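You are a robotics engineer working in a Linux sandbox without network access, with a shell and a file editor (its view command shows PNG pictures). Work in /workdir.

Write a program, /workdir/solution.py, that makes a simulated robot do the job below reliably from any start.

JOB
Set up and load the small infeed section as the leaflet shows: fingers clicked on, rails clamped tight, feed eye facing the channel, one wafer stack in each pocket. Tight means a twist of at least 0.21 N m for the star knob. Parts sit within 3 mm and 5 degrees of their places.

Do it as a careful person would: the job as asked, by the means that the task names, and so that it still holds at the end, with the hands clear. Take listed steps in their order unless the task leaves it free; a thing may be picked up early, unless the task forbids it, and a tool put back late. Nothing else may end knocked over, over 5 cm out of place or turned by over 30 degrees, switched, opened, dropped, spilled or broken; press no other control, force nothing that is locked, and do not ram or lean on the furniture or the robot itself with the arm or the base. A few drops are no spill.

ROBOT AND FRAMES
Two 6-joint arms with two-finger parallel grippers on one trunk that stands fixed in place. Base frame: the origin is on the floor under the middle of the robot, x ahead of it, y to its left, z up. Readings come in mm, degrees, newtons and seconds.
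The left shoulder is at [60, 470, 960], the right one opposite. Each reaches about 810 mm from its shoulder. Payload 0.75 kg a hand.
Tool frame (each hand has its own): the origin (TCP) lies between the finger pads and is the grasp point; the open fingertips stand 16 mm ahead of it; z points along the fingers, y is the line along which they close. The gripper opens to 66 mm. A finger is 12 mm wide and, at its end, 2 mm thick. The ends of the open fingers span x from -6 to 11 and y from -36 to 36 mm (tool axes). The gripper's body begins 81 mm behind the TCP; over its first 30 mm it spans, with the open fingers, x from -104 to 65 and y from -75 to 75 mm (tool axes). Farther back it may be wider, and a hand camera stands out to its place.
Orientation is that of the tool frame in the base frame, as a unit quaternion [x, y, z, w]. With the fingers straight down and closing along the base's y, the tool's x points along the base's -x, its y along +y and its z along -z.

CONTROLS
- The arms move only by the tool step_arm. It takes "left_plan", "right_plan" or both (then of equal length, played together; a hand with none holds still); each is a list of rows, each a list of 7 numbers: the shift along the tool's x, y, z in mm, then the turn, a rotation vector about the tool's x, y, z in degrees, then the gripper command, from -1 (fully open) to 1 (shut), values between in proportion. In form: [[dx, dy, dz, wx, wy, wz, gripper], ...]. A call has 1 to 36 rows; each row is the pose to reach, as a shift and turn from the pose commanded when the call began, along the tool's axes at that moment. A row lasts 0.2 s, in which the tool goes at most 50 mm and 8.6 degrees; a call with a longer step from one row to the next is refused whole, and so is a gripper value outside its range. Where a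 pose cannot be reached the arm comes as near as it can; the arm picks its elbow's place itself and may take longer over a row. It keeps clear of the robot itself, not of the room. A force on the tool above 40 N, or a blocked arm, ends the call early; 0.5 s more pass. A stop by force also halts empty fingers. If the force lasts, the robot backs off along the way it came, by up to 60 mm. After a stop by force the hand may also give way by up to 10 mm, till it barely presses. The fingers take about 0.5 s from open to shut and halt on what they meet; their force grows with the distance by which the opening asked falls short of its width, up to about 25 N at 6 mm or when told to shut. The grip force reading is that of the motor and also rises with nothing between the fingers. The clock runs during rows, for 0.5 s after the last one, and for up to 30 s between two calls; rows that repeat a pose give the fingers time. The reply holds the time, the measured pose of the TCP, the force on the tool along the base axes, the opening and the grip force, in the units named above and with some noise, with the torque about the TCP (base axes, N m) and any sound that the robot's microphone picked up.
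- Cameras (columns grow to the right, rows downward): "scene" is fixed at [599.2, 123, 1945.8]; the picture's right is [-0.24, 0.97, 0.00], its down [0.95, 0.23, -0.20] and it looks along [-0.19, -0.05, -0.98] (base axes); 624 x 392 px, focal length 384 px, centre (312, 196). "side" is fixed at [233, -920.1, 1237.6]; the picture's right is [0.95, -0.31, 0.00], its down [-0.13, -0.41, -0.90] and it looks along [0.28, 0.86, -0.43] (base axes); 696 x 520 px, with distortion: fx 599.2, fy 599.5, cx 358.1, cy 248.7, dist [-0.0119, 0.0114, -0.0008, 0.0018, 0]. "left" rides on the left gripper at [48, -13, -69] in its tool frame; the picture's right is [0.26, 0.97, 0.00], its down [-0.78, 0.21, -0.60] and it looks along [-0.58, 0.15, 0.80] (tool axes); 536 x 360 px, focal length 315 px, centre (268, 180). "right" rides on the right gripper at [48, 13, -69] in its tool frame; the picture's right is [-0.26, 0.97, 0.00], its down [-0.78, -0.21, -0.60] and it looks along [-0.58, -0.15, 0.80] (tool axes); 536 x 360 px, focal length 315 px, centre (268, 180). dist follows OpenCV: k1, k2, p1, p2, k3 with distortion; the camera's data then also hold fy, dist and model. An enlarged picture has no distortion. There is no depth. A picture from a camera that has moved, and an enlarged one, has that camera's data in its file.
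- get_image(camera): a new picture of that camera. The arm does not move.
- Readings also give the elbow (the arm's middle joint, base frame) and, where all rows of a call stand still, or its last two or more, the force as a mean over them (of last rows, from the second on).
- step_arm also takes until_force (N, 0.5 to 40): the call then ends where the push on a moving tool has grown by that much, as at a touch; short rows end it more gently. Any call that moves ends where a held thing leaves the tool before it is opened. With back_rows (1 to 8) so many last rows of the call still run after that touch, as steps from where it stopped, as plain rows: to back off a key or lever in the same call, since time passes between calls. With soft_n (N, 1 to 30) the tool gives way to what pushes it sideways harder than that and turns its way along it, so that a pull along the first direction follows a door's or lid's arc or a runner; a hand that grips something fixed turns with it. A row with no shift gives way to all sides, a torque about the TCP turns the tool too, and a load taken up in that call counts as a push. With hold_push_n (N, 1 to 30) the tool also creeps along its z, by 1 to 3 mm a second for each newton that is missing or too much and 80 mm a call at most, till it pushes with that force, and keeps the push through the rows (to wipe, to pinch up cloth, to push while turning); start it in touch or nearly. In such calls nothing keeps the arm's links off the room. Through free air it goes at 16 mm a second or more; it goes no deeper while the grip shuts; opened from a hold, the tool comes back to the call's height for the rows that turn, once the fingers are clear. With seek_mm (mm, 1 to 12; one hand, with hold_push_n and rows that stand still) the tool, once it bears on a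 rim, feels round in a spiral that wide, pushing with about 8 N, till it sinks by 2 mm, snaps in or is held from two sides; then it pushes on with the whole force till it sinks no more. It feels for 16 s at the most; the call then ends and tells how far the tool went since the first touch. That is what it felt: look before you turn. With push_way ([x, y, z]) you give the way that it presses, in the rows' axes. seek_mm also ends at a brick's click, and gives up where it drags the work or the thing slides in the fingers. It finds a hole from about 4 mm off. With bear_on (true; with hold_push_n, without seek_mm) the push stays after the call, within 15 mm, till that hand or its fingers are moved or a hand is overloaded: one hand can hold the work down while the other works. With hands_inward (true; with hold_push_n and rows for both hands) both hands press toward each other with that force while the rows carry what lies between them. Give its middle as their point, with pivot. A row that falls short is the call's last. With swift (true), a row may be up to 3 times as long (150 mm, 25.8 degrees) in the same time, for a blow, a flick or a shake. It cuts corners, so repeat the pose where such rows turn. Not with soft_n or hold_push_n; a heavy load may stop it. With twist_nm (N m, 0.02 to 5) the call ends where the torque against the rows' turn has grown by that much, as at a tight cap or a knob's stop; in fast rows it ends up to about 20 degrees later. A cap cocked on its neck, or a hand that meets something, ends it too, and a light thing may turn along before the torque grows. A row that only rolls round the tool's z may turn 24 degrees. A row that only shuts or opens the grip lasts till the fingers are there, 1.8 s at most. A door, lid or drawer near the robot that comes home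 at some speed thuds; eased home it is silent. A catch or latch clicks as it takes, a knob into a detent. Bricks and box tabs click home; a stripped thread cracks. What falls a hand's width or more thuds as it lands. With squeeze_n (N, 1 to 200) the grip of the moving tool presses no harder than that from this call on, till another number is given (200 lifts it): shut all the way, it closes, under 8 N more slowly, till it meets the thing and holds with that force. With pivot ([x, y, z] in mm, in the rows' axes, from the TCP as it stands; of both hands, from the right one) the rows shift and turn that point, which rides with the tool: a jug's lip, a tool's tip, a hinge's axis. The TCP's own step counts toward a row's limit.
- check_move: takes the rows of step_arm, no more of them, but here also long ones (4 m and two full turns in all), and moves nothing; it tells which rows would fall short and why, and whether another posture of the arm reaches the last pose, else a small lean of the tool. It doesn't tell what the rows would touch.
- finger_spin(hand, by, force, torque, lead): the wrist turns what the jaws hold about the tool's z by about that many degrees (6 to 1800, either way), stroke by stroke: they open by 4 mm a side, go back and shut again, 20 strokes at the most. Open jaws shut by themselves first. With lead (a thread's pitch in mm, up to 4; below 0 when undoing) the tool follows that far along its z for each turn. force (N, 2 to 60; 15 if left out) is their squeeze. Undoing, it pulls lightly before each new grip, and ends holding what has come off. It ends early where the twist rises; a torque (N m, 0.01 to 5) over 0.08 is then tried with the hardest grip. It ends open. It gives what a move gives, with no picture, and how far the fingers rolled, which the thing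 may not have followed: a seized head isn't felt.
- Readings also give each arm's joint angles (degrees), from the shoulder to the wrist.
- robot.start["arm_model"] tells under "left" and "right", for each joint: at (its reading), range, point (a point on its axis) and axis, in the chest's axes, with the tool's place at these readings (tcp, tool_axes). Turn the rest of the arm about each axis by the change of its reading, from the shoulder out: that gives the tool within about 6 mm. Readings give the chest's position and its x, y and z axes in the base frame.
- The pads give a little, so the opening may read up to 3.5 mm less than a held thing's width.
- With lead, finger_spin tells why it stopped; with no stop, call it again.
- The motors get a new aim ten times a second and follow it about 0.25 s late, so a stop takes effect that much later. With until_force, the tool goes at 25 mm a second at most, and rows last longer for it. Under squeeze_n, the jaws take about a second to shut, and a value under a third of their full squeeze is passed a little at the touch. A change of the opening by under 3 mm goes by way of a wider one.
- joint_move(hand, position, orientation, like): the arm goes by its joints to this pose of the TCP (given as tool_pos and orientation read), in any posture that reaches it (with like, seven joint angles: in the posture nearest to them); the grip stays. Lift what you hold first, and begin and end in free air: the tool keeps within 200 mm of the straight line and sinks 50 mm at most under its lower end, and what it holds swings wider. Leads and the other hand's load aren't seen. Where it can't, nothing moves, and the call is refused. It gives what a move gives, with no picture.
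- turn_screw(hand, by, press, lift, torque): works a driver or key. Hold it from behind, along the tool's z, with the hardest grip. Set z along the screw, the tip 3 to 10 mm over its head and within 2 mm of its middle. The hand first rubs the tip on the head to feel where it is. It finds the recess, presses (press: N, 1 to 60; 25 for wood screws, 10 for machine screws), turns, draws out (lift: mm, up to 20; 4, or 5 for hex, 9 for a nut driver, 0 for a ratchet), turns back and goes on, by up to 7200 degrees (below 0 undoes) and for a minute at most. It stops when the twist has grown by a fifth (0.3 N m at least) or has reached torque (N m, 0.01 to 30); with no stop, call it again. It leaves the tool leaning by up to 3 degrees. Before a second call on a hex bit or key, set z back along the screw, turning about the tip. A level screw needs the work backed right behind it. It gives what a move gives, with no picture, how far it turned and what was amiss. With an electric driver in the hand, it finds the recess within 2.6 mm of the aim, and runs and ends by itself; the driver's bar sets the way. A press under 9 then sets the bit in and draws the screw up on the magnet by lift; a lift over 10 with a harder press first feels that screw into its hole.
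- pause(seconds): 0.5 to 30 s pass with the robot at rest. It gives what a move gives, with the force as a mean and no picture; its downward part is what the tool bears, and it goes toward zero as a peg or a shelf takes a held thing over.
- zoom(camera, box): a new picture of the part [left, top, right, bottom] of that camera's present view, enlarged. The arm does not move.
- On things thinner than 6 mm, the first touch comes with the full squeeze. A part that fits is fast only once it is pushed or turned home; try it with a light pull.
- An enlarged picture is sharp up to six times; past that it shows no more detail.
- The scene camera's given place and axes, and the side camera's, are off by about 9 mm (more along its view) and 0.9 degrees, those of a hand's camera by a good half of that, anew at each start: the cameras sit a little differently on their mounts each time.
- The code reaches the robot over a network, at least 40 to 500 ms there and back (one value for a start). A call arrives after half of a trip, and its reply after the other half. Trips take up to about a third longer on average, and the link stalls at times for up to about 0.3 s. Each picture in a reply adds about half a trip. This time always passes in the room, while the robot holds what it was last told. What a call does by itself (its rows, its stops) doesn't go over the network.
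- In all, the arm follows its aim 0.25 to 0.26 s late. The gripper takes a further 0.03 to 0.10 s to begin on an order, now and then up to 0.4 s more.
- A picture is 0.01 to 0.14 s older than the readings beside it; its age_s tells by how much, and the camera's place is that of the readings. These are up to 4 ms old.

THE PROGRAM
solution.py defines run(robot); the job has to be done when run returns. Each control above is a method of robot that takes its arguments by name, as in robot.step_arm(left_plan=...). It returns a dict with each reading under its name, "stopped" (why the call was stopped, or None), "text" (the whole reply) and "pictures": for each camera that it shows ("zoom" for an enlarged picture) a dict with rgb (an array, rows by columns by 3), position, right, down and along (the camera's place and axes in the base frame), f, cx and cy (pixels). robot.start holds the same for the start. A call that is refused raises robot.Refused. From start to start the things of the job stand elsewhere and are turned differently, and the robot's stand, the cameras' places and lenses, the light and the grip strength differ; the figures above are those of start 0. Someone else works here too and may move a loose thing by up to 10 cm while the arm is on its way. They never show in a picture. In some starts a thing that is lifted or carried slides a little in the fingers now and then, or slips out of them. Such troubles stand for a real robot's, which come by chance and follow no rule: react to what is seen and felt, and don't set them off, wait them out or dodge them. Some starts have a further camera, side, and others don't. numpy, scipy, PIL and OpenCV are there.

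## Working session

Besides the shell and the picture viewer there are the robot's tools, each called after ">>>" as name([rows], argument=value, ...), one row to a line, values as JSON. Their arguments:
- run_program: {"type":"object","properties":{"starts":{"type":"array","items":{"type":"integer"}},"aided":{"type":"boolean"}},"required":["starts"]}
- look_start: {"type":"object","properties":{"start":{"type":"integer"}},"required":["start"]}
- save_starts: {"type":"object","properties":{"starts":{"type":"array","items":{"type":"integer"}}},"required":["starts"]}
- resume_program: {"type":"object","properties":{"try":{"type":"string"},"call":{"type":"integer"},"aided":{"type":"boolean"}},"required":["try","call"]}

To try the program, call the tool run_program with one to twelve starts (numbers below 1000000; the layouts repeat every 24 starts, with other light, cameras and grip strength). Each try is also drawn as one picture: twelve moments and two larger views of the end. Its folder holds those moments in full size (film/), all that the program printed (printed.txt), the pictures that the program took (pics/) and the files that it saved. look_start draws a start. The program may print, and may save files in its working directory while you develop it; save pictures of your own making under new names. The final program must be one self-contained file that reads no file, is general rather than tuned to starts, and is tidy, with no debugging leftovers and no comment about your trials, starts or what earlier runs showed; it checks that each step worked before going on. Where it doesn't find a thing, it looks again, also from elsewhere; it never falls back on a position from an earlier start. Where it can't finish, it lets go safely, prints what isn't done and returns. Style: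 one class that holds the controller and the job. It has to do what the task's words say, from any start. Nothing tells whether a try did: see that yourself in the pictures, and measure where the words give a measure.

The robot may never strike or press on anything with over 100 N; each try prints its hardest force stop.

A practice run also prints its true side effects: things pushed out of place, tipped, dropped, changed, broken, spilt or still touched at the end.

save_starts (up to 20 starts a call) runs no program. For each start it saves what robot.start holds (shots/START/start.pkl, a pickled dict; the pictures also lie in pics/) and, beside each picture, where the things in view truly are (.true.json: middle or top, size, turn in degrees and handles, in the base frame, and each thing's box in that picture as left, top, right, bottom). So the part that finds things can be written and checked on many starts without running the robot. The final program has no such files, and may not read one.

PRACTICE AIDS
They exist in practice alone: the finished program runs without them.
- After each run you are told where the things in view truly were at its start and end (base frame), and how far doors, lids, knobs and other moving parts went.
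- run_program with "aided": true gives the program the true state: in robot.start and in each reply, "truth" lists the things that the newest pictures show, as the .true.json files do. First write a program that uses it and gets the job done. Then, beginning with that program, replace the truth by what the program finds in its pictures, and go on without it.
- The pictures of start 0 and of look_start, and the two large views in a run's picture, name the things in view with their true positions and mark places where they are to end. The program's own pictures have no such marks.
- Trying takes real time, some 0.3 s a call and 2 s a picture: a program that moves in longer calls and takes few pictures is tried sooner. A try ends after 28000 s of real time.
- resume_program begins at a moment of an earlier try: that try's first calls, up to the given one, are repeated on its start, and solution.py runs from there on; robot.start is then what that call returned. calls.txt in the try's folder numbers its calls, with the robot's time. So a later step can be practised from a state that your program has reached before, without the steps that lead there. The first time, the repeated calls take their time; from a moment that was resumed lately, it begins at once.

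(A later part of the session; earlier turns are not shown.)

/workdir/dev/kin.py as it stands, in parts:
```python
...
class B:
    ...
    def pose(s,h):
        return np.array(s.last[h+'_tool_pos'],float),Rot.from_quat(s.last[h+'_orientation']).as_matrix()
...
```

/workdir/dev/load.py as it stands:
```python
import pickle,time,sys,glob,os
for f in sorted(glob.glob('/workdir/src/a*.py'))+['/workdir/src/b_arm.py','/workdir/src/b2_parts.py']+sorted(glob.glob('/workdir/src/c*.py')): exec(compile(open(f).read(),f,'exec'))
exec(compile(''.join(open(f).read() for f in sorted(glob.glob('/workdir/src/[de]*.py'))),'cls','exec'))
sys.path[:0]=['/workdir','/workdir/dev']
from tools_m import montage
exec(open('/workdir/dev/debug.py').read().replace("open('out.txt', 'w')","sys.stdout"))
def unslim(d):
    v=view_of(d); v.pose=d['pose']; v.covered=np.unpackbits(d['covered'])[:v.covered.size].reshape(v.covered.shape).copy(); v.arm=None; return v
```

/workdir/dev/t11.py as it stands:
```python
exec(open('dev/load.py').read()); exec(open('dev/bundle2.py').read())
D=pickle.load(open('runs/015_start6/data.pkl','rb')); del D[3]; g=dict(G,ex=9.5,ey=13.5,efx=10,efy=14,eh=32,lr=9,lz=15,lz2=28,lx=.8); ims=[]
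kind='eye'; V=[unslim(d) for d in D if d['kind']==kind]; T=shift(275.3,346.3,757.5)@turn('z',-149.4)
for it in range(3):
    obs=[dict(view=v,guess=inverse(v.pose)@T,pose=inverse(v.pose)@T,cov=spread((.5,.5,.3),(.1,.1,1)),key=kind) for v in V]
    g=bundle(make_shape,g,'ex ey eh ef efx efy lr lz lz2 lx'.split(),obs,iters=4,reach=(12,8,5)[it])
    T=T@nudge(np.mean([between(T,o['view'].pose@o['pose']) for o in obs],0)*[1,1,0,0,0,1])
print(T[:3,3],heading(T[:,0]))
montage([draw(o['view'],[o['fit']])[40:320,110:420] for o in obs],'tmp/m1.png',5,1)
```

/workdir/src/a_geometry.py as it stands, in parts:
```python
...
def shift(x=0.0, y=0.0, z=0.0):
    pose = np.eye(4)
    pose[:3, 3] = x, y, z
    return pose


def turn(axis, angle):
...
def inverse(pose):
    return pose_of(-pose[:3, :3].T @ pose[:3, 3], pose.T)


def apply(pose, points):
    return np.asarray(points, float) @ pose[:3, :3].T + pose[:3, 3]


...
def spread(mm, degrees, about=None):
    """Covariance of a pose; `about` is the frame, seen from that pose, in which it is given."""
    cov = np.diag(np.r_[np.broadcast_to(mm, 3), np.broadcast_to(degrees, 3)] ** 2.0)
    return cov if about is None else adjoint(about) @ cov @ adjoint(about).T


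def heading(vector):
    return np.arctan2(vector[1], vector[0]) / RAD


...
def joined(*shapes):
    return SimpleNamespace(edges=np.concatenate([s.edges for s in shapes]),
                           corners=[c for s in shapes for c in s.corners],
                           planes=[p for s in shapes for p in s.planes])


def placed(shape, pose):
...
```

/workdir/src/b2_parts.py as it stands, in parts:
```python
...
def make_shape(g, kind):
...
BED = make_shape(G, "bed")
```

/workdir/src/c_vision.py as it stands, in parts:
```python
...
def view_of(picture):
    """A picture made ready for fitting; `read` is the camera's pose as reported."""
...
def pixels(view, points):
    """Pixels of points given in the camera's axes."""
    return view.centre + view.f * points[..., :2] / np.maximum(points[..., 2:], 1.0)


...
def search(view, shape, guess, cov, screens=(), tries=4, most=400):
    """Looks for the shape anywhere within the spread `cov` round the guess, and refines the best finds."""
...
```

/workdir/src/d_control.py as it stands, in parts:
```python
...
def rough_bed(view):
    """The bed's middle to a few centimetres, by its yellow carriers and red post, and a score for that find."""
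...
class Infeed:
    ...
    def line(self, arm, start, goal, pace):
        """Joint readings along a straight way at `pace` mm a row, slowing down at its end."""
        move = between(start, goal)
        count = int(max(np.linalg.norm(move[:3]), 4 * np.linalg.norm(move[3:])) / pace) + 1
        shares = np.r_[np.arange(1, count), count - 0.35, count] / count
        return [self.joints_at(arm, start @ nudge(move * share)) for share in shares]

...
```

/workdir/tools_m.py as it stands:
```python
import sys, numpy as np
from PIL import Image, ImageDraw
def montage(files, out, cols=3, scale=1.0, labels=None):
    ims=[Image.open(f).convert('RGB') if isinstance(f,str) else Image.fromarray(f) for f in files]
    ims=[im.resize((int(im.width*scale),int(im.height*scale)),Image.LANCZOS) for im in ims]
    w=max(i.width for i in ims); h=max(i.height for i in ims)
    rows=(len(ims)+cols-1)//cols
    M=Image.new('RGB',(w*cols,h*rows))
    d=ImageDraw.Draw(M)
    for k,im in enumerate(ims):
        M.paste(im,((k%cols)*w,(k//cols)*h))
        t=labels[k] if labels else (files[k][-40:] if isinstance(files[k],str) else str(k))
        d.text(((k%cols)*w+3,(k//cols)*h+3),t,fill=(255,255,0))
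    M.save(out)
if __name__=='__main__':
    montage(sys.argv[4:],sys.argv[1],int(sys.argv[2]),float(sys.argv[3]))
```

View /workdir/tmp/m1.png

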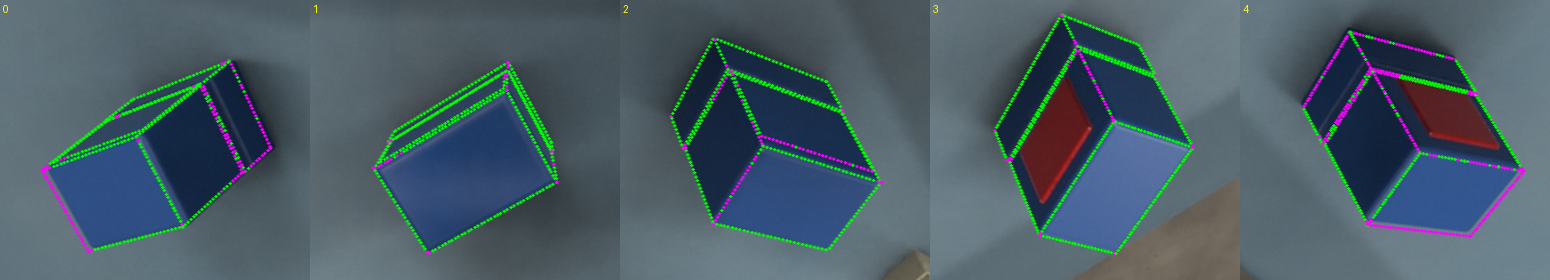

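```bash
cd /workdir && sed -i 's/cov=spread((.5,.5,.3),(.1,.1,1))/cov=spread((1.5,1.5,.5),(.1,.1,1))/; s/reach=(12,8,5)\[it\]/reach=(10,10,10)[it]/; s/ex=9.5,ey=13.5,efx=10,efy=14/ex=9,ey=14,efx=9.1,efy=14.1/' dev/t11.py && sed -i "s/^    g=bundle/    for o in obs: o['pose']=search(o['view'],make_shape(g,kind),o['guess'],o['cov']).pose\n    g=bundle/" dev/t11.py && python dev/t11.py
cat > dev/t12.py <<'E'
exec(open('dev/load.py').read())
out={};ims=[]
for st in range(20):
    s=pickle.load(open(f'shots/{st}/start.pkl','rb')); v=view_of(s['pictures']['scene']); v.pose=v.read
    B,sc=rough_bed(v)
    import json
    th={tuple(t['centre']):t for c in('scene','side','left','right') for t in json.load(open(f'shots/{st}/pics/000_{c}.true.json'))['things']}
    # register the camera on the true parts
    SH={k:make_shape(G,k) for k in('rail','finger','stack')}
    S=joined(*(placed(SH[k],shift(*t['centre'])@turn('z',t['yaw'])) for t in th.values() for k in SH if k in t['name']))
    f=search(v,S,inverse(v.read),spread((9,9,15),.7,v.read),most=900); v.pose=inverse(f.pose)
    B,sc=rough_bed(v); g=search(v,BED,inverse(v.pose)@B,spread((6,6,.5),(.1,.1,1))); B=v.pose@g.pose
    print(st,round(f.support,2),round(g.support,2),B[:2,3].round(),round(heading(B[:,0]),1),round(sc,2),len(th),end=' | ')
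    out[st]=(B,list(th.values()))
    x,y=np.meshgrid(np.arange(960,140,-3.),np.arange(680,-680,-3.),indexing='ij')
    uv=pixels(v,apply(inverse(v.pose),np.dstack([x,y,np.full_like(x,740)]))).astype(np.float32)
    im=cv2.remap(v.rgb,uv,None,cv2.INTER_LINEAR).astype(np.uint8)
    px=lambda p:(int((680-p[1])/3),int((960-p[0])/3))
    cv2.line(im,px(apply(B,[140,-200,0])),px(apply(B,[140,200,0])),(255,0,255),1); ims.append(im)
pickle.dump(out,open('tmp/layouts.pkl','wb'))
montage(ims,'tmp/m1.png',4,1)
E
python dev/t12.py
```

```text
0.9079164099713566 ex=9.20(0.02) ey=13.91(0.03) eh=31.68(0.07) ef=9.49(0.06) efx=9.39(0.03) efy=13.74(0.04) lr=12.81(0.11) lz=10.29(0.15) lz2=29.41(0.35) lx=0.23(0.04)
0.8851132036899927 ex=9.21(0.02) ey=13.75(0.03) eh=31.75(0.07) ef=9.45(0.06) efx=9.38(0.03) efy=13.76(0.04) lr=12.77(0.10) lz=10.24(0.15) lz2=30.48(0.28) lx=0.27(0.04)
0.8972656282007563 ex=9.21(0.02) ey=13.74(0.03) eh=31.79(0.07) ef=9.43(0.06) efx=9.38(0.03) efy=13.75(0.04) lr=12.71(0.10) lz=10.37(0.15) lz2=31.87(0.16) lx=0.33(0.04)
[275.13 347.22 757.5 ] -149.31843105041875
0 0.79 0.64 [605.  30.] -0.0 0.95 16 | 1 0.73 0.6 [506. -20.] -0.1 2.06 16 | 2 0.66 0.57 [556. -20.] -0.1 1.86 16 | 3 0.69 0.65 [555.  30.] -0.0 2.1 16 | 4 0.63 0.57 [556. -21.] 0.1 1.75 16 | 5 0.67 0.59 [605.  30.] -0.3 1.98 16 | 6 0.81 0.69 [505. -70.] -0.1 1.3 16 | 7 0.7 0.59 [556.  29.] -0.0 1.76 16 | 8 0.73 0.59 [506. -19.] -0.0 2.12 16 | 9 0.58 0.61 [555. -20.] 0.0 1.87 16 | 10 0.75 0.63 [556.  80.] -0.1 2.24 16 | 11 0.64 0.5 [554. -19.] 0.0 1.74 16 | 12 0.77 0.69 [ 555. -121.] -0.0 0.79 16 | 13 0.75 0.73 [555. -20.] 0.0 1.2 16 | 14 0.83 0.69 [555.  80.] 0.0 0.84 16 | 15 0.67 0.32 [504.  18.] 0.1 1.49 16 | 16 0.68 0.55 [555. -20.] -0.0 1.86 16 | 17 0.74 0.51 [505. -69.] 0.0 1.44 16 | 18 0.78 0.67 [505.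 -70.] -0.0 0.94 16 | 19 0.73 0.61 [504. -70.] 0.1 2.05 16 | 
```

View /workdir/tmp/m1.png

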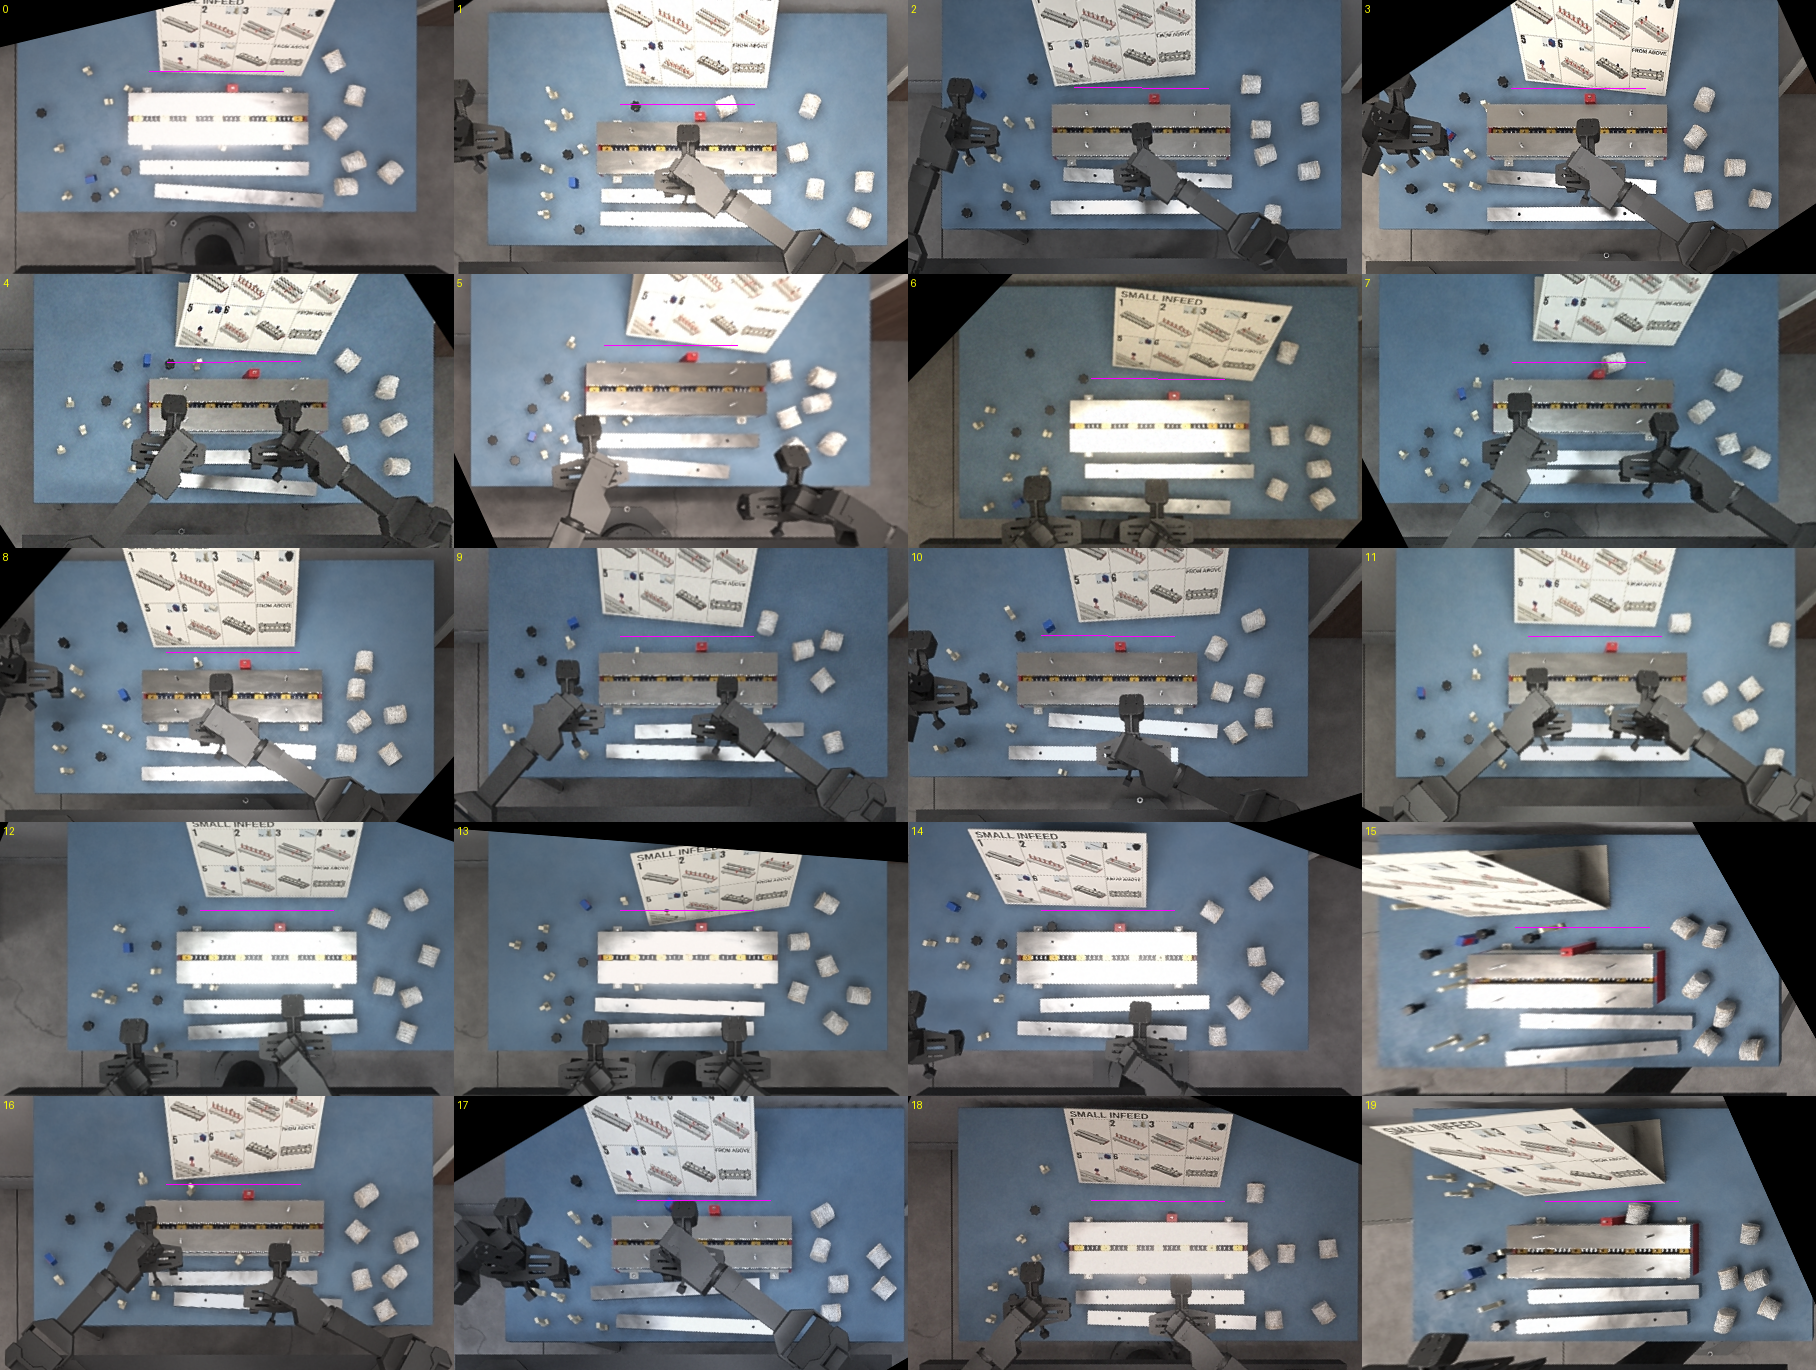

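```bash
cd /workdir && ls && cat mk.sh show.sh && wc -l src/*.py dev/*.py && cat src/a_geometry.py src/b_arm.py
```

```text
dev
mk.sh
pics
runs
shots
show.sh
solution.py
src
start0
tmp
tools_m.py
#!/bin/bash
# usage: mk.sh [dev files...]  -> solution.py
cd /workdir
cat src/a_geometry.py src/b_arm.py src/b2_parts.py src/c*.py src/d*.py src/e*.py "$@" > solution.py 2>/dev/null
python -c "compile(open('solution.py').read(),'s','exec')"
#!/bin/bash
# show.sh rundir-or-'' pattern cols scale
cd /workdir; d=${1:-$(ls -d runs/* | tail -1)}
python -c "
import glob,os
from tools_m import montage
fs=sorted(f for p in '$2'.split(',') for f in glob.glob('$d/'+p)); print(len(fs))
montage(fs,'tmp/m1.png',${3:-4},${4:-0.7},[os.path.basename(f) for f in fs])"
  146 src/a_geometry.py
   45 src/b2_parts.py
   90 src/b_arm.py
  184 src/c_vision.py
  261 src/d_control.py
   36 dev/base0.py
   37 dev/bed0.py
   39 dev/bundle.py
   31 dev/bundle2.py
   43 dev/debug.py
   41 dev/e1.py
   28 dev/e2.py
   86 dev/kin.py
    8 dev/load.py
   24 dev/r.py
   35 dev/r_rails.py
   20 dev/rough.py
   24 dev/t1.py
   26 dev/t10.py
   10 dev/t11.py
   21 dev/t12.py
   17 dev/t2.py
   47 dev/t3.py
   16 dev/t4.py
   37 dev/t5.py
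   15 dev/t6.py
   13 dev/t7.py
    5 dev/t8.py
   28 dev/t9.py
 1413 total
"""Sets up and loads the small infeed section with two soft arms and their hand cameras.

Lengths are in mm and angles in degrees. A pose is a 4 x 4 matrix; a small change of a pose is a
6-vector (shift, rotation vector) in that pose's own axes.
"""
import itertools
from types import SimpleNamespace

import cv2
import numpy as np
from scipy.spatial import ConvexHull
from scipy.spatial.transform import Rotation

RAD = np.pi / 180
UP = np.array([0.0, 0.0, 1.0])


# ---------------------------------------------------------------------------- poses

def unit(v):
    return v / np.maximum(np.linalg.norm(v, axis=-1, keepdims=True), 1e-9)


def wrap(angle, period=360.0):
    return (angle + period / 2) % period - period / 2


def shift(x=0.0, y=0.0, z=0.0):
    pose = np.eye(4)
    pose[:3, 3] = x, y, z
    return pose


def turn(axis, angle):
    i, j = {"x": (1, 2), "y": (2, 0), "z": (0, 1)}[axis]
    pose = np.eye(4)
    pose[i, i] = pose[j, j] = np.cos(angle * RAD)
    pose[j, i] = np.sin(angle * RAD)
    pose[i, j] = -pose[j, i]
    return pose


def pose_of(position, axes):
    pose = shift(*position)
    pose[:3, :3] = axes[:3, :3]
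    return pose


def inverse(pose):
    return pose_of(-pose[:3, :3].T @ pose[:3, 3], pose.T)


def apply(pose, points):
    return np.asarray(points, float) @ pose[:3, :3].T + pose[:3, 3]


def nudge(change):
    """The pose that a 6-vector stands for."""
    change = np.asarray(change, float)
    return pose_of(change[:3], cv2.Rodrigues(change[3:] * RAD)[0])


def between(start, end):
    """The 6-vector that leads from one pose to another."""
    step = inverse(start) @ end
    return np.r_[step[:3, 3], Rotation.from_matrix(step[:3, :3]).as_rotvec() / RAD]


def adjoint(pose):
    """Maps a small change in the axes of `pose` to the same change in its parent's axes."""
    matrix = np.zeros((6, 6))
    matrix[:3, :3] = matrix[3:, 3:] = pose[:3, :3]
    matrix[:3, 3:] = np.cross(pose[:3, 3], pose[:3, :3].T).T * RAD
    return matrix


def spread(mm, degrees, about=None):
    """Covariance of a pose; `about` is the frame, seen from that pose, in which it is given."""
    cov = np.diag(np.r_[np.broadcast_to(mm, 3), np.broadcast_to(degrees, 3)] ** 2.0)
    return cov if about is None else adjoint(about) @ cov @ adjoint(about).T


def heading(vector):
    return np.arctan2(vector[1], vector[0]) / RAD


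def angle_between(a, b):
    return np.arccos(np.clip(unit(a) @ unit(b), -1, 1)) / RAD


# ---------------------------------------------------------------------------- shapes

def box(x, y, z):
    """Corners of a box; each side is a (low, high) pair or a half length."""
    spans = [(-side, side) if np.isscalar(side) else side for side in (x, y, z)]
    return np.array(list(itertools.product(*spans)), float)


def ring(radius, z, centre=(0, 0), count=24):
    angles = np.arange(count) * 2 * np.pi / count
    return np.c_[centre[0] + radius * np.cos(angles), centre[1] + radius * np.sin(angles), np.full(count, z)]


def drum(radius, low, high, centre=(0, 0), count=24):
    return np.r_[ring(radius, low, centre, count), ring(radius, high, centre, count)]


def solid(corners, bevel=0.0, creases=True, drawn=True):
    """A convex body. An edge is a row: both ends, both faces' normals, bevel, 1 if it shows as a crease."""
    hull = ConvexHull(corners)
    edges = []
    for face, others in enumerate(hull.neighbors if drawn else []):
        for corner, other in enumerate(others):
            normals = hull.equations[[face, other], :3]
            fold = angle_between(*normals)
            if other > face and fold > 1:
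                ends = corners[np.delete(hull.simplices[face], corner)]
                edges.append(np.r_[ends.ravel(), normals.ravel(), bevel, creases and fold > 40])
    return SimpleNamespace(edges=np.reshape(edges, (-1, 14)), corners=[corners],
                           planes=[np.unique(hull.equations.round(5), axis=0)])


def outline(points, normal, closed=True):
    """A line that shows on a face with this normal."""
    pairs = zip(points, np.roll(points, -1, 0) if closed else points[1:])
    return SimpleNamespace(edges=np.array([np.r_[a, b, normal, normal, 0, 1] for a, b in pairs]), corners=[], planes=[])


def rectangle(x, y, z):
    return box(x, y, (z, z))[[0, 2, 6, 4]]


def joined(*shapes):
    return SimpleNamespace(edges=np.concatenate([s.edges for s in shapes]),
                           corners=[c for s in shapes for c in s.corners],
                           planes=[p for s in shapes for p in s.planes])


def placed(shape, pose):
    edges, axes = shape.edges.copy(), pose[:3, :3]
    edges[:, :12] = (edges[:, :12].reshape(-1, 3) @ axes.T).reshape(-1, 12)
    edges[:, :6] += np.tile(pose[:3, 3], 2)
    return SimpleNamespace(edges=edges, corners=[apply(pose, c) for c in shape.corners],
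                           planes=[p @ inverse(pose) for p in shape.planes])


# ---------------------------------------------------------------------------- the arms

HANDS = {"left": -1, "right": 1}
JOINT_LIMITS = np.array([[-170, -98, 22, -168, 8, -168], [170, 66, 172, 168, 121, 168]])
JOINT_AXES = "zyyzyz"
LINKS = [shift(), shift(), shift(59.55, 0, 300), shift(z=300), shift(), shift(z=199.7)]
LINK_MASSES = [(0.0, (0, 0, 0)), (0.8, (10, 0, 200)), (0.32, (0, 0, 105)), (0.42, (0, 0, -50)), (0.12, (0, 0, 47)),
               (0.75, (-15, 0, -110))]
CAMERA_MOUNTS = {"left": nudge([47.9, -12.6, -69.4, -31.17, -23.99, 72.40]),
                 "right": nudge([47.6, 12.5, -70.1, -25.70, -33.37, 100.77])}
# Likely size of an arm's errors: its joints' zeros, their flex for each N m, the tool's pose, the camera's pose.
ERROR_SIZES = np.r_[1.2, 1.2, 1.2, 3, 3, 3, 0.01, 0.04, 0.1, 0.4, 0.5, 0.3, [1.2] * 3, [0.6] * 3, 3, 3, 6, [0.4] * 3]
GIVE = np.array([0.3, 0.27, 0.22, 2.0, 0.8, 2.0])  # degrees by which each joint yields to 1 N m


def shoulder(hand):
    return np.array([60.0, -470.0 * HANDS[hand], 960.0])


def link_frames(hand, joints):
    """The frame of each link; the last one is the tool's."""
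    frames = [shift(*shoulder(hand))]
    for link, axis, angle in zip(LINKS, JOINT_AXES, joints):
        frames.append(frames[-1] @ link @ turn(axis, angle * (HANDS[hand] if axis == "z" else 1)))
    return frames[1:]


def tool_pose(hand, joints):
    return link_frames(hand, joints)[-1]


def joints_for(hand, pose):
    """Joint angles for a tool pose, elbow up. Beyond reach, the arm points at it stretched."""
    wrist = pose[:3, 3] - LINKS[5][2, 3] * pose[:3, 2] - shoulder(hand)
    upper, fore, crank = np.linalg.norm(LINKS[2][:3, 3]), LINKS[3][2, 3], heading(LINKS[2][[2, 0], 3])
    bend = np.arccos(np.clip((wrist @ wrist - upper ** 2 - fore ** 2) / (2 * upper * fore), -1, 1))
    lean = heading([wrist[2], np.hypot(*wrist[:2])]) - heading([upper + fore * np.cos(bend), fore * np.sin(bend)])
    rest = (turn("z", heading(wrist)) @ turn("y", lean + bend / RAD)).T @ pose
    return np.array([HANDS[hand] * heading(wrist), lean - crank, bend / RAD + crank, HANDS[hand] * heading(rest[:, 2]),
                     angle_between(rest[:3, 2], UP), HANDS[hand] * heading([-rest[2, 0], rest[2, 1]])])


def joint_room(joints):
    """How far the joints are from their nearest limit."""
    return float(np.min([joints - JOINT_LIMITS[0], JOINT_LIMITS[1] - joints]))


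def joint_lines(hand, frames):
    axes = [HANDS[hand] * frame[:3, 2] if axis == "z" else frame[:3, 1] for frame, axis in zip(frames, JOINT_AXES)]
    return np.array([frame[:3, 3] for frame in frames]), np.array(axes)


def joint_rates(hand, joints):
    """The tool's shift and turn, in base axes, for one degree of each joint."""
    frames = link_frames(hand, joints)
    origins, axes = joint_lines(hand, frames)
    return np.r_[np.cross(axes, frames[-1][:3, 3] - origins).T * RAD, axes.T]


def weight_torques(hand, joints):
    frames = link_frames(hand, joints)
    origins, axes = joint_lines(hand, frames)
    masses = np.array([mass for mass, _ in LINK_MASSES])[:, None]
    moments = masses * [apply(frame, middle) for frame, (_, middle) in zip(frames, LINK_MASSES)]
    levers = np.cumsum(moments[::-1], 0)[::-1] - np.cumsum(masses[::-1], 0)[::-1] * origins
    return (axes * np.cross(levers, -9.81e-3 * UP)).sum(1)


def dead_band(hand, joints):
    """A joint rests anywhere in a band round its command: the band's middle (the sag) and its half width."""
    torques = weight_torques(hand, joints)
    return (torques * [0, 0.184, 0.1, 0.7, 0.33, 0],
            np.array([0.13, 0.5 + 0.085 * abs(torques[1]), 0.37, 0.17, 0.24, 0.17]))


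def jaw_lines(opening):
    """The jaws' edges that the hand's own camera sees, in the tool frame."""
    lines = ([[-17, 4.25, -28], [-1.5, -0.05, 14.9], [8.2, 0.07, 15.15]], [[8.2, 1.8, 15.15], [16.95, 20.55, -28]],
             [[-7.1, 4.3, -28], [2, 1.85, -2.5], [7.1, 4.3, -28]])
    return joined(*(outline((np.array(line) + [0, opening / 2, 0]) * [1, side, 1], -UP, False)
                    for line in lines for side in (-1, 1)))


def jaw_bodies(opening):
    blade = np.r_[rectangle((-1.5, 8.2), (0, 1.8), 15.2), rectangle((-17, 18), (4.2, 20.6), -28),
                  rectangle((-29, 21), (7.3, 26), -60)]
    knuckle = drum(10, 5, 27, (17.5, -47), 12)[:, [0, 2, 1]]
    return [(body + [0, opening / 2, 0]) * [1, side, 1] for body in (blade, knuckle) for side in (-1, 1)]
```

```bash
cd /workdir && cat src/b2_parts.py src/c_vision.py
```

```text
# ---------------------------------------------------------------------------- the parts

TABLE = 740.0
G = dict(W=74.9,Lh=259.9,H=45,slot=8.5,Hp=31.6,sx=46.5,sy=156,sh=73,pitch=78,pc=2.6,ec=2.4,ph=30.1,px=86.5,py=-39.1,pH=62.8,pw=10.9,pl=14.8,Wb=73,cw=7.5,cl=13,sr=3.95,ty=206,tw=9,tx=92.8,th=3,cap=252,pegh=38,pegw=2.95,epw=2.7,epl=4.95,eph=71.1,ept=1.6,epu=3.8,pegt=1.65,
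  fl=12,fw=7.5,fh=12,ft=5,fp=7.5,fH=48.8,kR=15.1,kr=3.1,k1=0.13,k2=0.45,kh=15,kH=25.9,kb=9.15,ex=9,ey=12,eh=32,ef=10,efx=9.8,efy=12.8,lr=8,lz=15,lz2=30,lx=1,rl=250,rw=20,rh=18,rr=4.8,wl=26,wr=24)


def make_shape(g, kind):
    G = SimpleNamespace(**g)
    if kind == "finger":
        return placed(joined(solid(box(G.fl, G.fw, (0, G.fh)), 0.5), solid(box(G.ft, G.fp, (G.fh, G.fH)), 1.0)), shift(z=-24.5))
    if kind == "knob":
        angles = np.linspace(-1, 1, 9)[[0, 2, 3, 4, 5, 6, 8]] * np.pi / 7
        radii = G.kR - G.kr * np.array([1, G.k2, G.k1, 0, G.k1, G.k2, 1])
        lobe = np.r_[np.c_[radii * np.cos(angles), radii * np.sin(angles)], [[0, 0]]]
        lobe = solid(np.array([[*point, z] for point in lobe for z in (G.kh, G.kH)]), creases=False)
        lobe.edges = lobe.edges[np.minimum(lobe.edges[:, 0], lobe.edges[:, 3]) > 1]
        lobes = [placed(lobe, turn("z", k * 360 / 7)) for k in range(7)]
        return placed(joined(*lobes, solid(drum(G.kR - G.kr + 0.2, G.kh, G.kH), drawn=False), solid(drum(G.kb, 0, G.kh + 1), creases=False)), shift(z=-13.5))
    if kind == "eye":
        return placed(joined(solid(box(G.ex, G.ey, (G.ef, G.eh)), 1.0), solid(box(G.efx, G.efy, (0, G.ef)), 0.3), outline(rectangle(G.lr, (G.lz, G.lz2), G.ex + G.lx)[:, [2, 0, 1]], [1, 0, 0])), shift(z=-17))
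    if kind == "rail":
        return placed(joined(solid(box(G.rl, G.rw, (0, G.rh))), *(outline(ring(G.rr, G.rh, (x, 0)), UP) for x in (-G.sy, G.sy))), shift(z=-9))
    if kind == "stack":
        return solid(drum(G.wr, -G.wl, G.wl, count=32)[:, [2, 0, 1]])
    S = []
    for s in (-1, 1):
        S.append(solid(box(sorted((s*G.slot,s*G.W)),G.Lh,(G.Hp,G.H))))
        for t in (-1, 1):
            S.append(solid(drum(G.sr,G.H-2,G.sh,(s*G.sx,t*G.sy),16),creases=False))
            S.append(solid(box(sorted((s*70,s*G.tx)),(t*G.ty-G.tw,t*G.ty+G.tw),(0,G.th)),creases=False))
        S.append(solid(box(G.Wb,sorted((s*G.cap,s*G.Lh)),(0,G.Hp))))
    S.append(solid(box(G.Wb,G.cap+2,(0,G.ph-1)),creases=False))
    S.append(solid(box((G.px-G.pw,G.px+G.pw),(G.py-G.pl,G.py+G.pl),(0,G.pH))))
    S.append(solid(np.r_[box(G.epw,G.epl,(G.pH,G.eph-G.ec)),rectangle(G.ept,G.epu,G.eph)]+[G.px,G.py,0]))
    for i in range(-3, 4):
        y = i*G.pitch
        S.append(outline(rectangle(G.cw,(y-G.cl,y+G.cl),G.ph),UP))
        S.append(solid(np.r_[box(G.pegw,G.pegw,(G.ph,G.pegh-G.pc)),rectangle(G.pegt,G.pegt,G.pegh)]+[0,y,0]))
    return joined(*S)


BED = make_shape(G, "bed")


# ---------------------------------------------------------------------------- fitting shapes to pictures

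def view_of(picture):
    """A picture made ready for fitting; `read` is the camera's pose as reported."""
    rgb = np.asarray(picture["rgb"], np.float32)
    tone = cv2.GaussianBlur(np.log(rgb + 25), (0, 0), 1.0)
    du, dv = (cv2.Sobel(tone, -1, a, b, scale=1 / 8) for a, b in ((1, 0), (0, 1)))
    grain = float(np.quantile(np.sqrt((du ** 2 + dv ** 2).sum(-1))[::4, ::4], 0.4))
    axes = np.c_[picture["right"], picture["down"], picture["along"]]
    return SimpleNamespace(rgb=rgb, slope=np.dstack([du, dv]), faint=max(2.5 * grain, 0.008), f=picture["f"],
                           centre=np.array([picture["cx"], picture["cy"]]) - 0.5, size=np.array(rgb.shape[1::-1]),
                           read=pose_of(picture["position"], Rotation.from_matrix(axes).as_matrix()),
                           covered=np.zeros(rgb.shape[:2], np.uint8), maps={})


def pixels(view, points):
    """Pixels of points given in the camera's axes."""
    return view.centre + view.f * points[..., :2] / np.maximum(points[..., 2:], 1.0)


def lookup(image, uv, outside=0):
    """The image's values at the pixels nearest to uv."""
    u, v = np.rint(np.clip(uv[..., 0], -1, 1e4)).astype(int), np.rint(np.clip(uv[..., 1], -1, 1e4)).astype(int)
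    inside = (u >= 0) & (v >= 0) & (u < image.shape[1]) & (v < image.shape[0])
    return np.where(inside, image[v * inside, u * inside], outside)


def hidden(points, eye, bodies):
    """Which points lie behind one of the convex bodies, seen from the eye."""
    result = np.zeros(len(points), bool)
    for planes in bodies:
        start = planes[:, :3] @ eye + planes[:, 3] + 0.15
        rate = (points - eye) @ planes[:, :3].T
        crossing = -start / np.where(abs(rate) < 1e-9, 1e-9, rate)
        enters = np.where(rate <= -1e-9, crossing, 0).max(1)
        leaves = np.where(rate > -1e-9, crossing, 1).min(1)
        result |= enters < np.minimum(leaves, 1)
    return result


def edge_points(view, shape, pose, screens=(), most=400):
    """Points on the shape's edges that should show, with their directions, in the shape's axes."""
    eye = inverse(pose)[:3, 3]
    e = shape.edges
    first, second = (((eye - e[:, :3]) * e[:, k:k + 3]).sum(1) > 0 for k in (6, 9))
    shows = (first != second) | (first & (e[:, 13] > 0))
    e, rim = e[shows], (first != second)[shows]
    length = np.linalg.norm(e[:, 3:6] - e[:, :3], axis=1)
    pieces = np.ceil(length / max(0.2, length.sum() / 8000)).astype(int)
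    index = np.repeat(np.arange(len(e)), pieces)
    along = (np.arange(len(index)) - np.repeat(np.cumsum(pieces) - pieces, pieces) + 0.5) / pieces[index]
    step = (e[index, 3:6] - e[index, :3])
    points = e[index, :3] + step * along[:, None]
    seen = apply(pose, points)
    uv = pixels(view, seen)
    extent = np.linalg.norm(pixels(view, apply(pose, points + step / pieces[index, None])) - uv, axis=1)
    extent *= (seen[:, 2] > 15) & (uv > 3).all(1) & (uv < view.size - 4).all(1) & (lookup(view.covered, uv) == 0)
    extent *= np.minimum(1, 60 / length[index]) ** 0.6
    marks = np.cumsum(extent) // max(2.5, extent.sum() / most)
    chosen = np.flatnonzero(np.diff(marks, prepend=0))
    chosen = chosen[~hidden(points[chosen], eye, [*shape.planes, *(p @ pose for p in screens)])]
    points, index, way = points[chosen], index[chosen], unit(step[chosen])
    corner = e[index, 6:9] + e[index, 9:12]
    outward = unit(np.cross(way, points - eye))
    outward *= np.sign((outward * corner).sum(1))[:, None]
    outward = np.where(rim[index, None], outward, unit(corner))
    return points + e[index, 12:13] * (outward - corner), way, rim[index]


def edge_lines(view, pose, points, way):
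    """Pixels and picture normals of edge points, and how each moves along its normal as the pose changes."""
    seen = apply(pose, points)
    uv = pixels(view, seen)
    normal = unit(pixels(view, apply(pose, points + 0.1 * way)) - uv)[:, ::-1] * [1, -1]
    pull = np.c_[normal * view.f, -(normal * (uv - view.centre)).sum(1)] / seen[:, 2:] @ pose[:3, :3]
    return uv, normal, np.c_[pull, np.cross(points, pull) * RAD]


def nearest_edges(view, uv, normal, reach):
    """Distance along each normal to the likeliest edge within reach, and that edge's strength from 0 to 1."""
    steps = np.arange(-int(reach) - 2, int(reach) + 3, dtype=np.float32)
    line = uv[:, None] + steps[:, None] * normal[:, None]
    side = (normal[:, ::-1] * [1, -1])[:, None]
    du = dv = 0
    for offset in (-1.5, 0, 1.5):
        at = (line + offset * side).astype(np.float32)
        du = du + cv2.remap(view.slope[..., :3], at, None, cv2.INTER_LINEAR) / 3
        dv = dv + cv2.remap(view.slope[..., 3:], at, None, cv2.INTER_LINEAR) / 3
    across = np.linalg.norm(du * normal[:, :1, None] + dv * normal[:, 1:, None], axis=-1)
    askew = np.linalg.norm(du * side[..., :1] + dv * side[..., 1:], axis=-1)
    before, here, after = across[:, :-2], across[:, 1:-1], across[:, 2:]
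    peak = (here >= before) & (here > after) & (here > 0.8 * view.faint) & (here > 1.5 * askew[:, 1:-1])
    strength = peak * here / (here + 2 * view.faint) * (lookup(view.covered, line[:, 1:-1], 1) == 0)
    rows, best = np.arange(len(uv)), np.argmax(strength * np.exp(-(steps[1:-1] / reach) ** 2), axis=1)
    bend = (before + after - 2 * here)[rows, best]
    return steps[1:-1][best] + 0.5 * (before - after)[rows, best] / np.minimum(bend, -1e-9), strength[rows, best]


def refine(view, shape, guess, cov, start=None, screens=(), reach=6.0, most=400):
    """Pulls the shape's edges onto those in the picture. Poses are in the camera's axes.

    The result holds the pose, the share of edge points that met an edge, and what the picture alone says
    about changes of that pose (`weight` and `pull`, the two sides of the normal equations).
    """
    pose, prior = guess if start is None else start, np.linalg.inv(cov)
    fit = SimpleNamespace(pose=pose, support=0.0, count=0, weight=np.zeros((6, 6)), pull=np.zeros(6), strain=0.0)
    for stage, width in enumerate(np.geomspace(max(reach, 2.5), 2.0, 7)):
        if stage % 2 == 0:
            points, way, rim = edge_points(view, shape, pose, screens, most)
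        if len(points) < 8:
            return fit
        uv, normal, rates = edge_lines(view, pose, points, way)
        noise = np.hypot(0.5, 0.2 * np.linalg.norm(rates[:, :3], axis=1))
        width = max(width, 2.5 * float(np.median(noise)))
        gap, strength = nearest_edges(view, uv, normal, width)
        gap = np.where(strength > 0, gap, 0)
        drift, change = between(guess, pose), np.zeros(6)
        for _ in range(4):
            miss = gap - rates @ change
            trust = strength / (1 + (miss / np.maximum(noise, width / 4)) ** 2) ** 2 / noise ** 2
            trust *= min(1.0, 40 / len(points))
            weight = rates.T @ (trust[:, None] * rates)
            change = np.linalg.solve(weight + prior, rates.T @ (trust * gap) - prior @ drift)
        pose = pose @ nudge(change)
    miss, drift = gap - rates @ change, between(guess, pose)
    met = (strength > 0) & (abs(miss) < 2 * noise)
    return SimpleNamespace(pose=pose, support=float(met.mean()), count=len(points), weight=weight,
                           pull=rates.T @ (trust * miss), strain=float(np.sqrt(drift @ prior @ drift)),
                           points=points, way=way, met=met, rim=rim, target=uv + gap[:, None] * normal, normal=normal)


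def edge_distances(view):
    """For each of eight directions, every pixel's distance to the nearest edge that faces that way."""
    if "edges" not in view.maps:
        du, dv = view.slope[..., :3], view.slope[..., 3:]
        uu, vv, uv = (du * du).sum(-1), (dv * dv).sum(-1), (du * dv).sum(-1)
        facing, size = 0.5 * np.arctan2(2 * uv, uu - vv), np.sqrt(uu + vv) * 100 / view.faint
        thin = cv2.Canny((size * np.cos(facing)).astype(np.int16), (size * np.sin(facing)).astype(np.int16),
                         130, 220, L2gradient=True) > 0
        view.maps["edges"] = np.stack([
            cv2.distanceTransform((~(thin & (abs(wrap(facing / RAD - 22.5 * k, 180)) < 22))).astype(np.uint8),
                                  cv2.DIST_L2, 3) for k in range(8)])
    return view.maps["edges"]


def search(view, shape, guess, cov, screens=(), tries=4, most=400):
    """Looks for the shape anywhere within the spread `cov` round the guess, and refines the best finds."""
    points, way, _ = edge_points(view, shape, guess, screens, 220)
    if len(points) < 8:
        return refine(view, shape, guess, cov, screens=screens)
    _, normal, rates = edge_lines(view, guess, points, way)
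    blur = float(np.median(np.sqrt(((rates @ cov) * rates).sum(1))))
    if blur < 2.5:
        return refine(view, shape, guess, cov, screens=screens, most=most)
    facing = np.rint(np.arctan2(normal[:, 1], normal[:, 0]) / RAD / 22.5).astype(int) % 8
    distances, root = edge_distances(view), np.linalg.cholesky(cov)
    dice = np.random.default_rng(0)

    def spots(draws):
        changes = draws @ root.T
        axes = guess[:3, :3] @ Rotation.from_rotvec(changes[:, 3:] * RAD).as_matrix()
        seen = points.astype(np.float32) @ axes.transpose(0, 2, 1).astype(np.float32)
        return pixels(view, seen + apply(guess, changes[:, :3])[:, None].astype(np.float32))

    draws = 1.15 * dice.standard_normal((2500, 6))
    finest = max(2.5, 0.6 * view.f / float(np.median(apply(guess, points)[:, 2])))
    for width in np.geomspace(max(0.6 * blur, finest), finest, 5):
        uv = spots(draws)
        u, v = (np.clip(np.rint(uv[..., k]), 0, view.size[k] - 1).astype(int) for k in (0, 1))
        lost = (abs(uv[..., 0] - u) > 1) | (abs(uv[..., 1] - v) > 1) | (view.covered[v, u] > 0)
        score = np.where(lost, 0.3, np.maximum(0, 1 - distances[facing, v, u] / width)).mean(1)
        order = np.argsort(0.002 * (draws ** 2).sum(1) - score)[:300]
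        leaders, free = [], np.ones(len(order), bool)
        while free.any() and len(leaders) < 30:
            leaders.append(order[np.argmax(free)])
            free &= abs(uv[order] - uv[leaders[-1]]).mean((1, 2)) > 0.4 * width
        best = draws[leaders]
        steps = dice.standard_normal((1200, 6)) * dice.uniform(0.1, 0.7, (1200, 1)) * width / blur
        draws = np.r_[best, best[(len(best) * dice.random(1200) ** 2).astype(int)] + steps]
    fits = [refine(view, shape, guess, cov, guess @ nudge(root @ draw), screens, 2.4 * finest, most)
            for draw in best[:tries]]
    return max(fits, key=lambda fit: fit.support - 0.003 * fit.strain ** 2)
```

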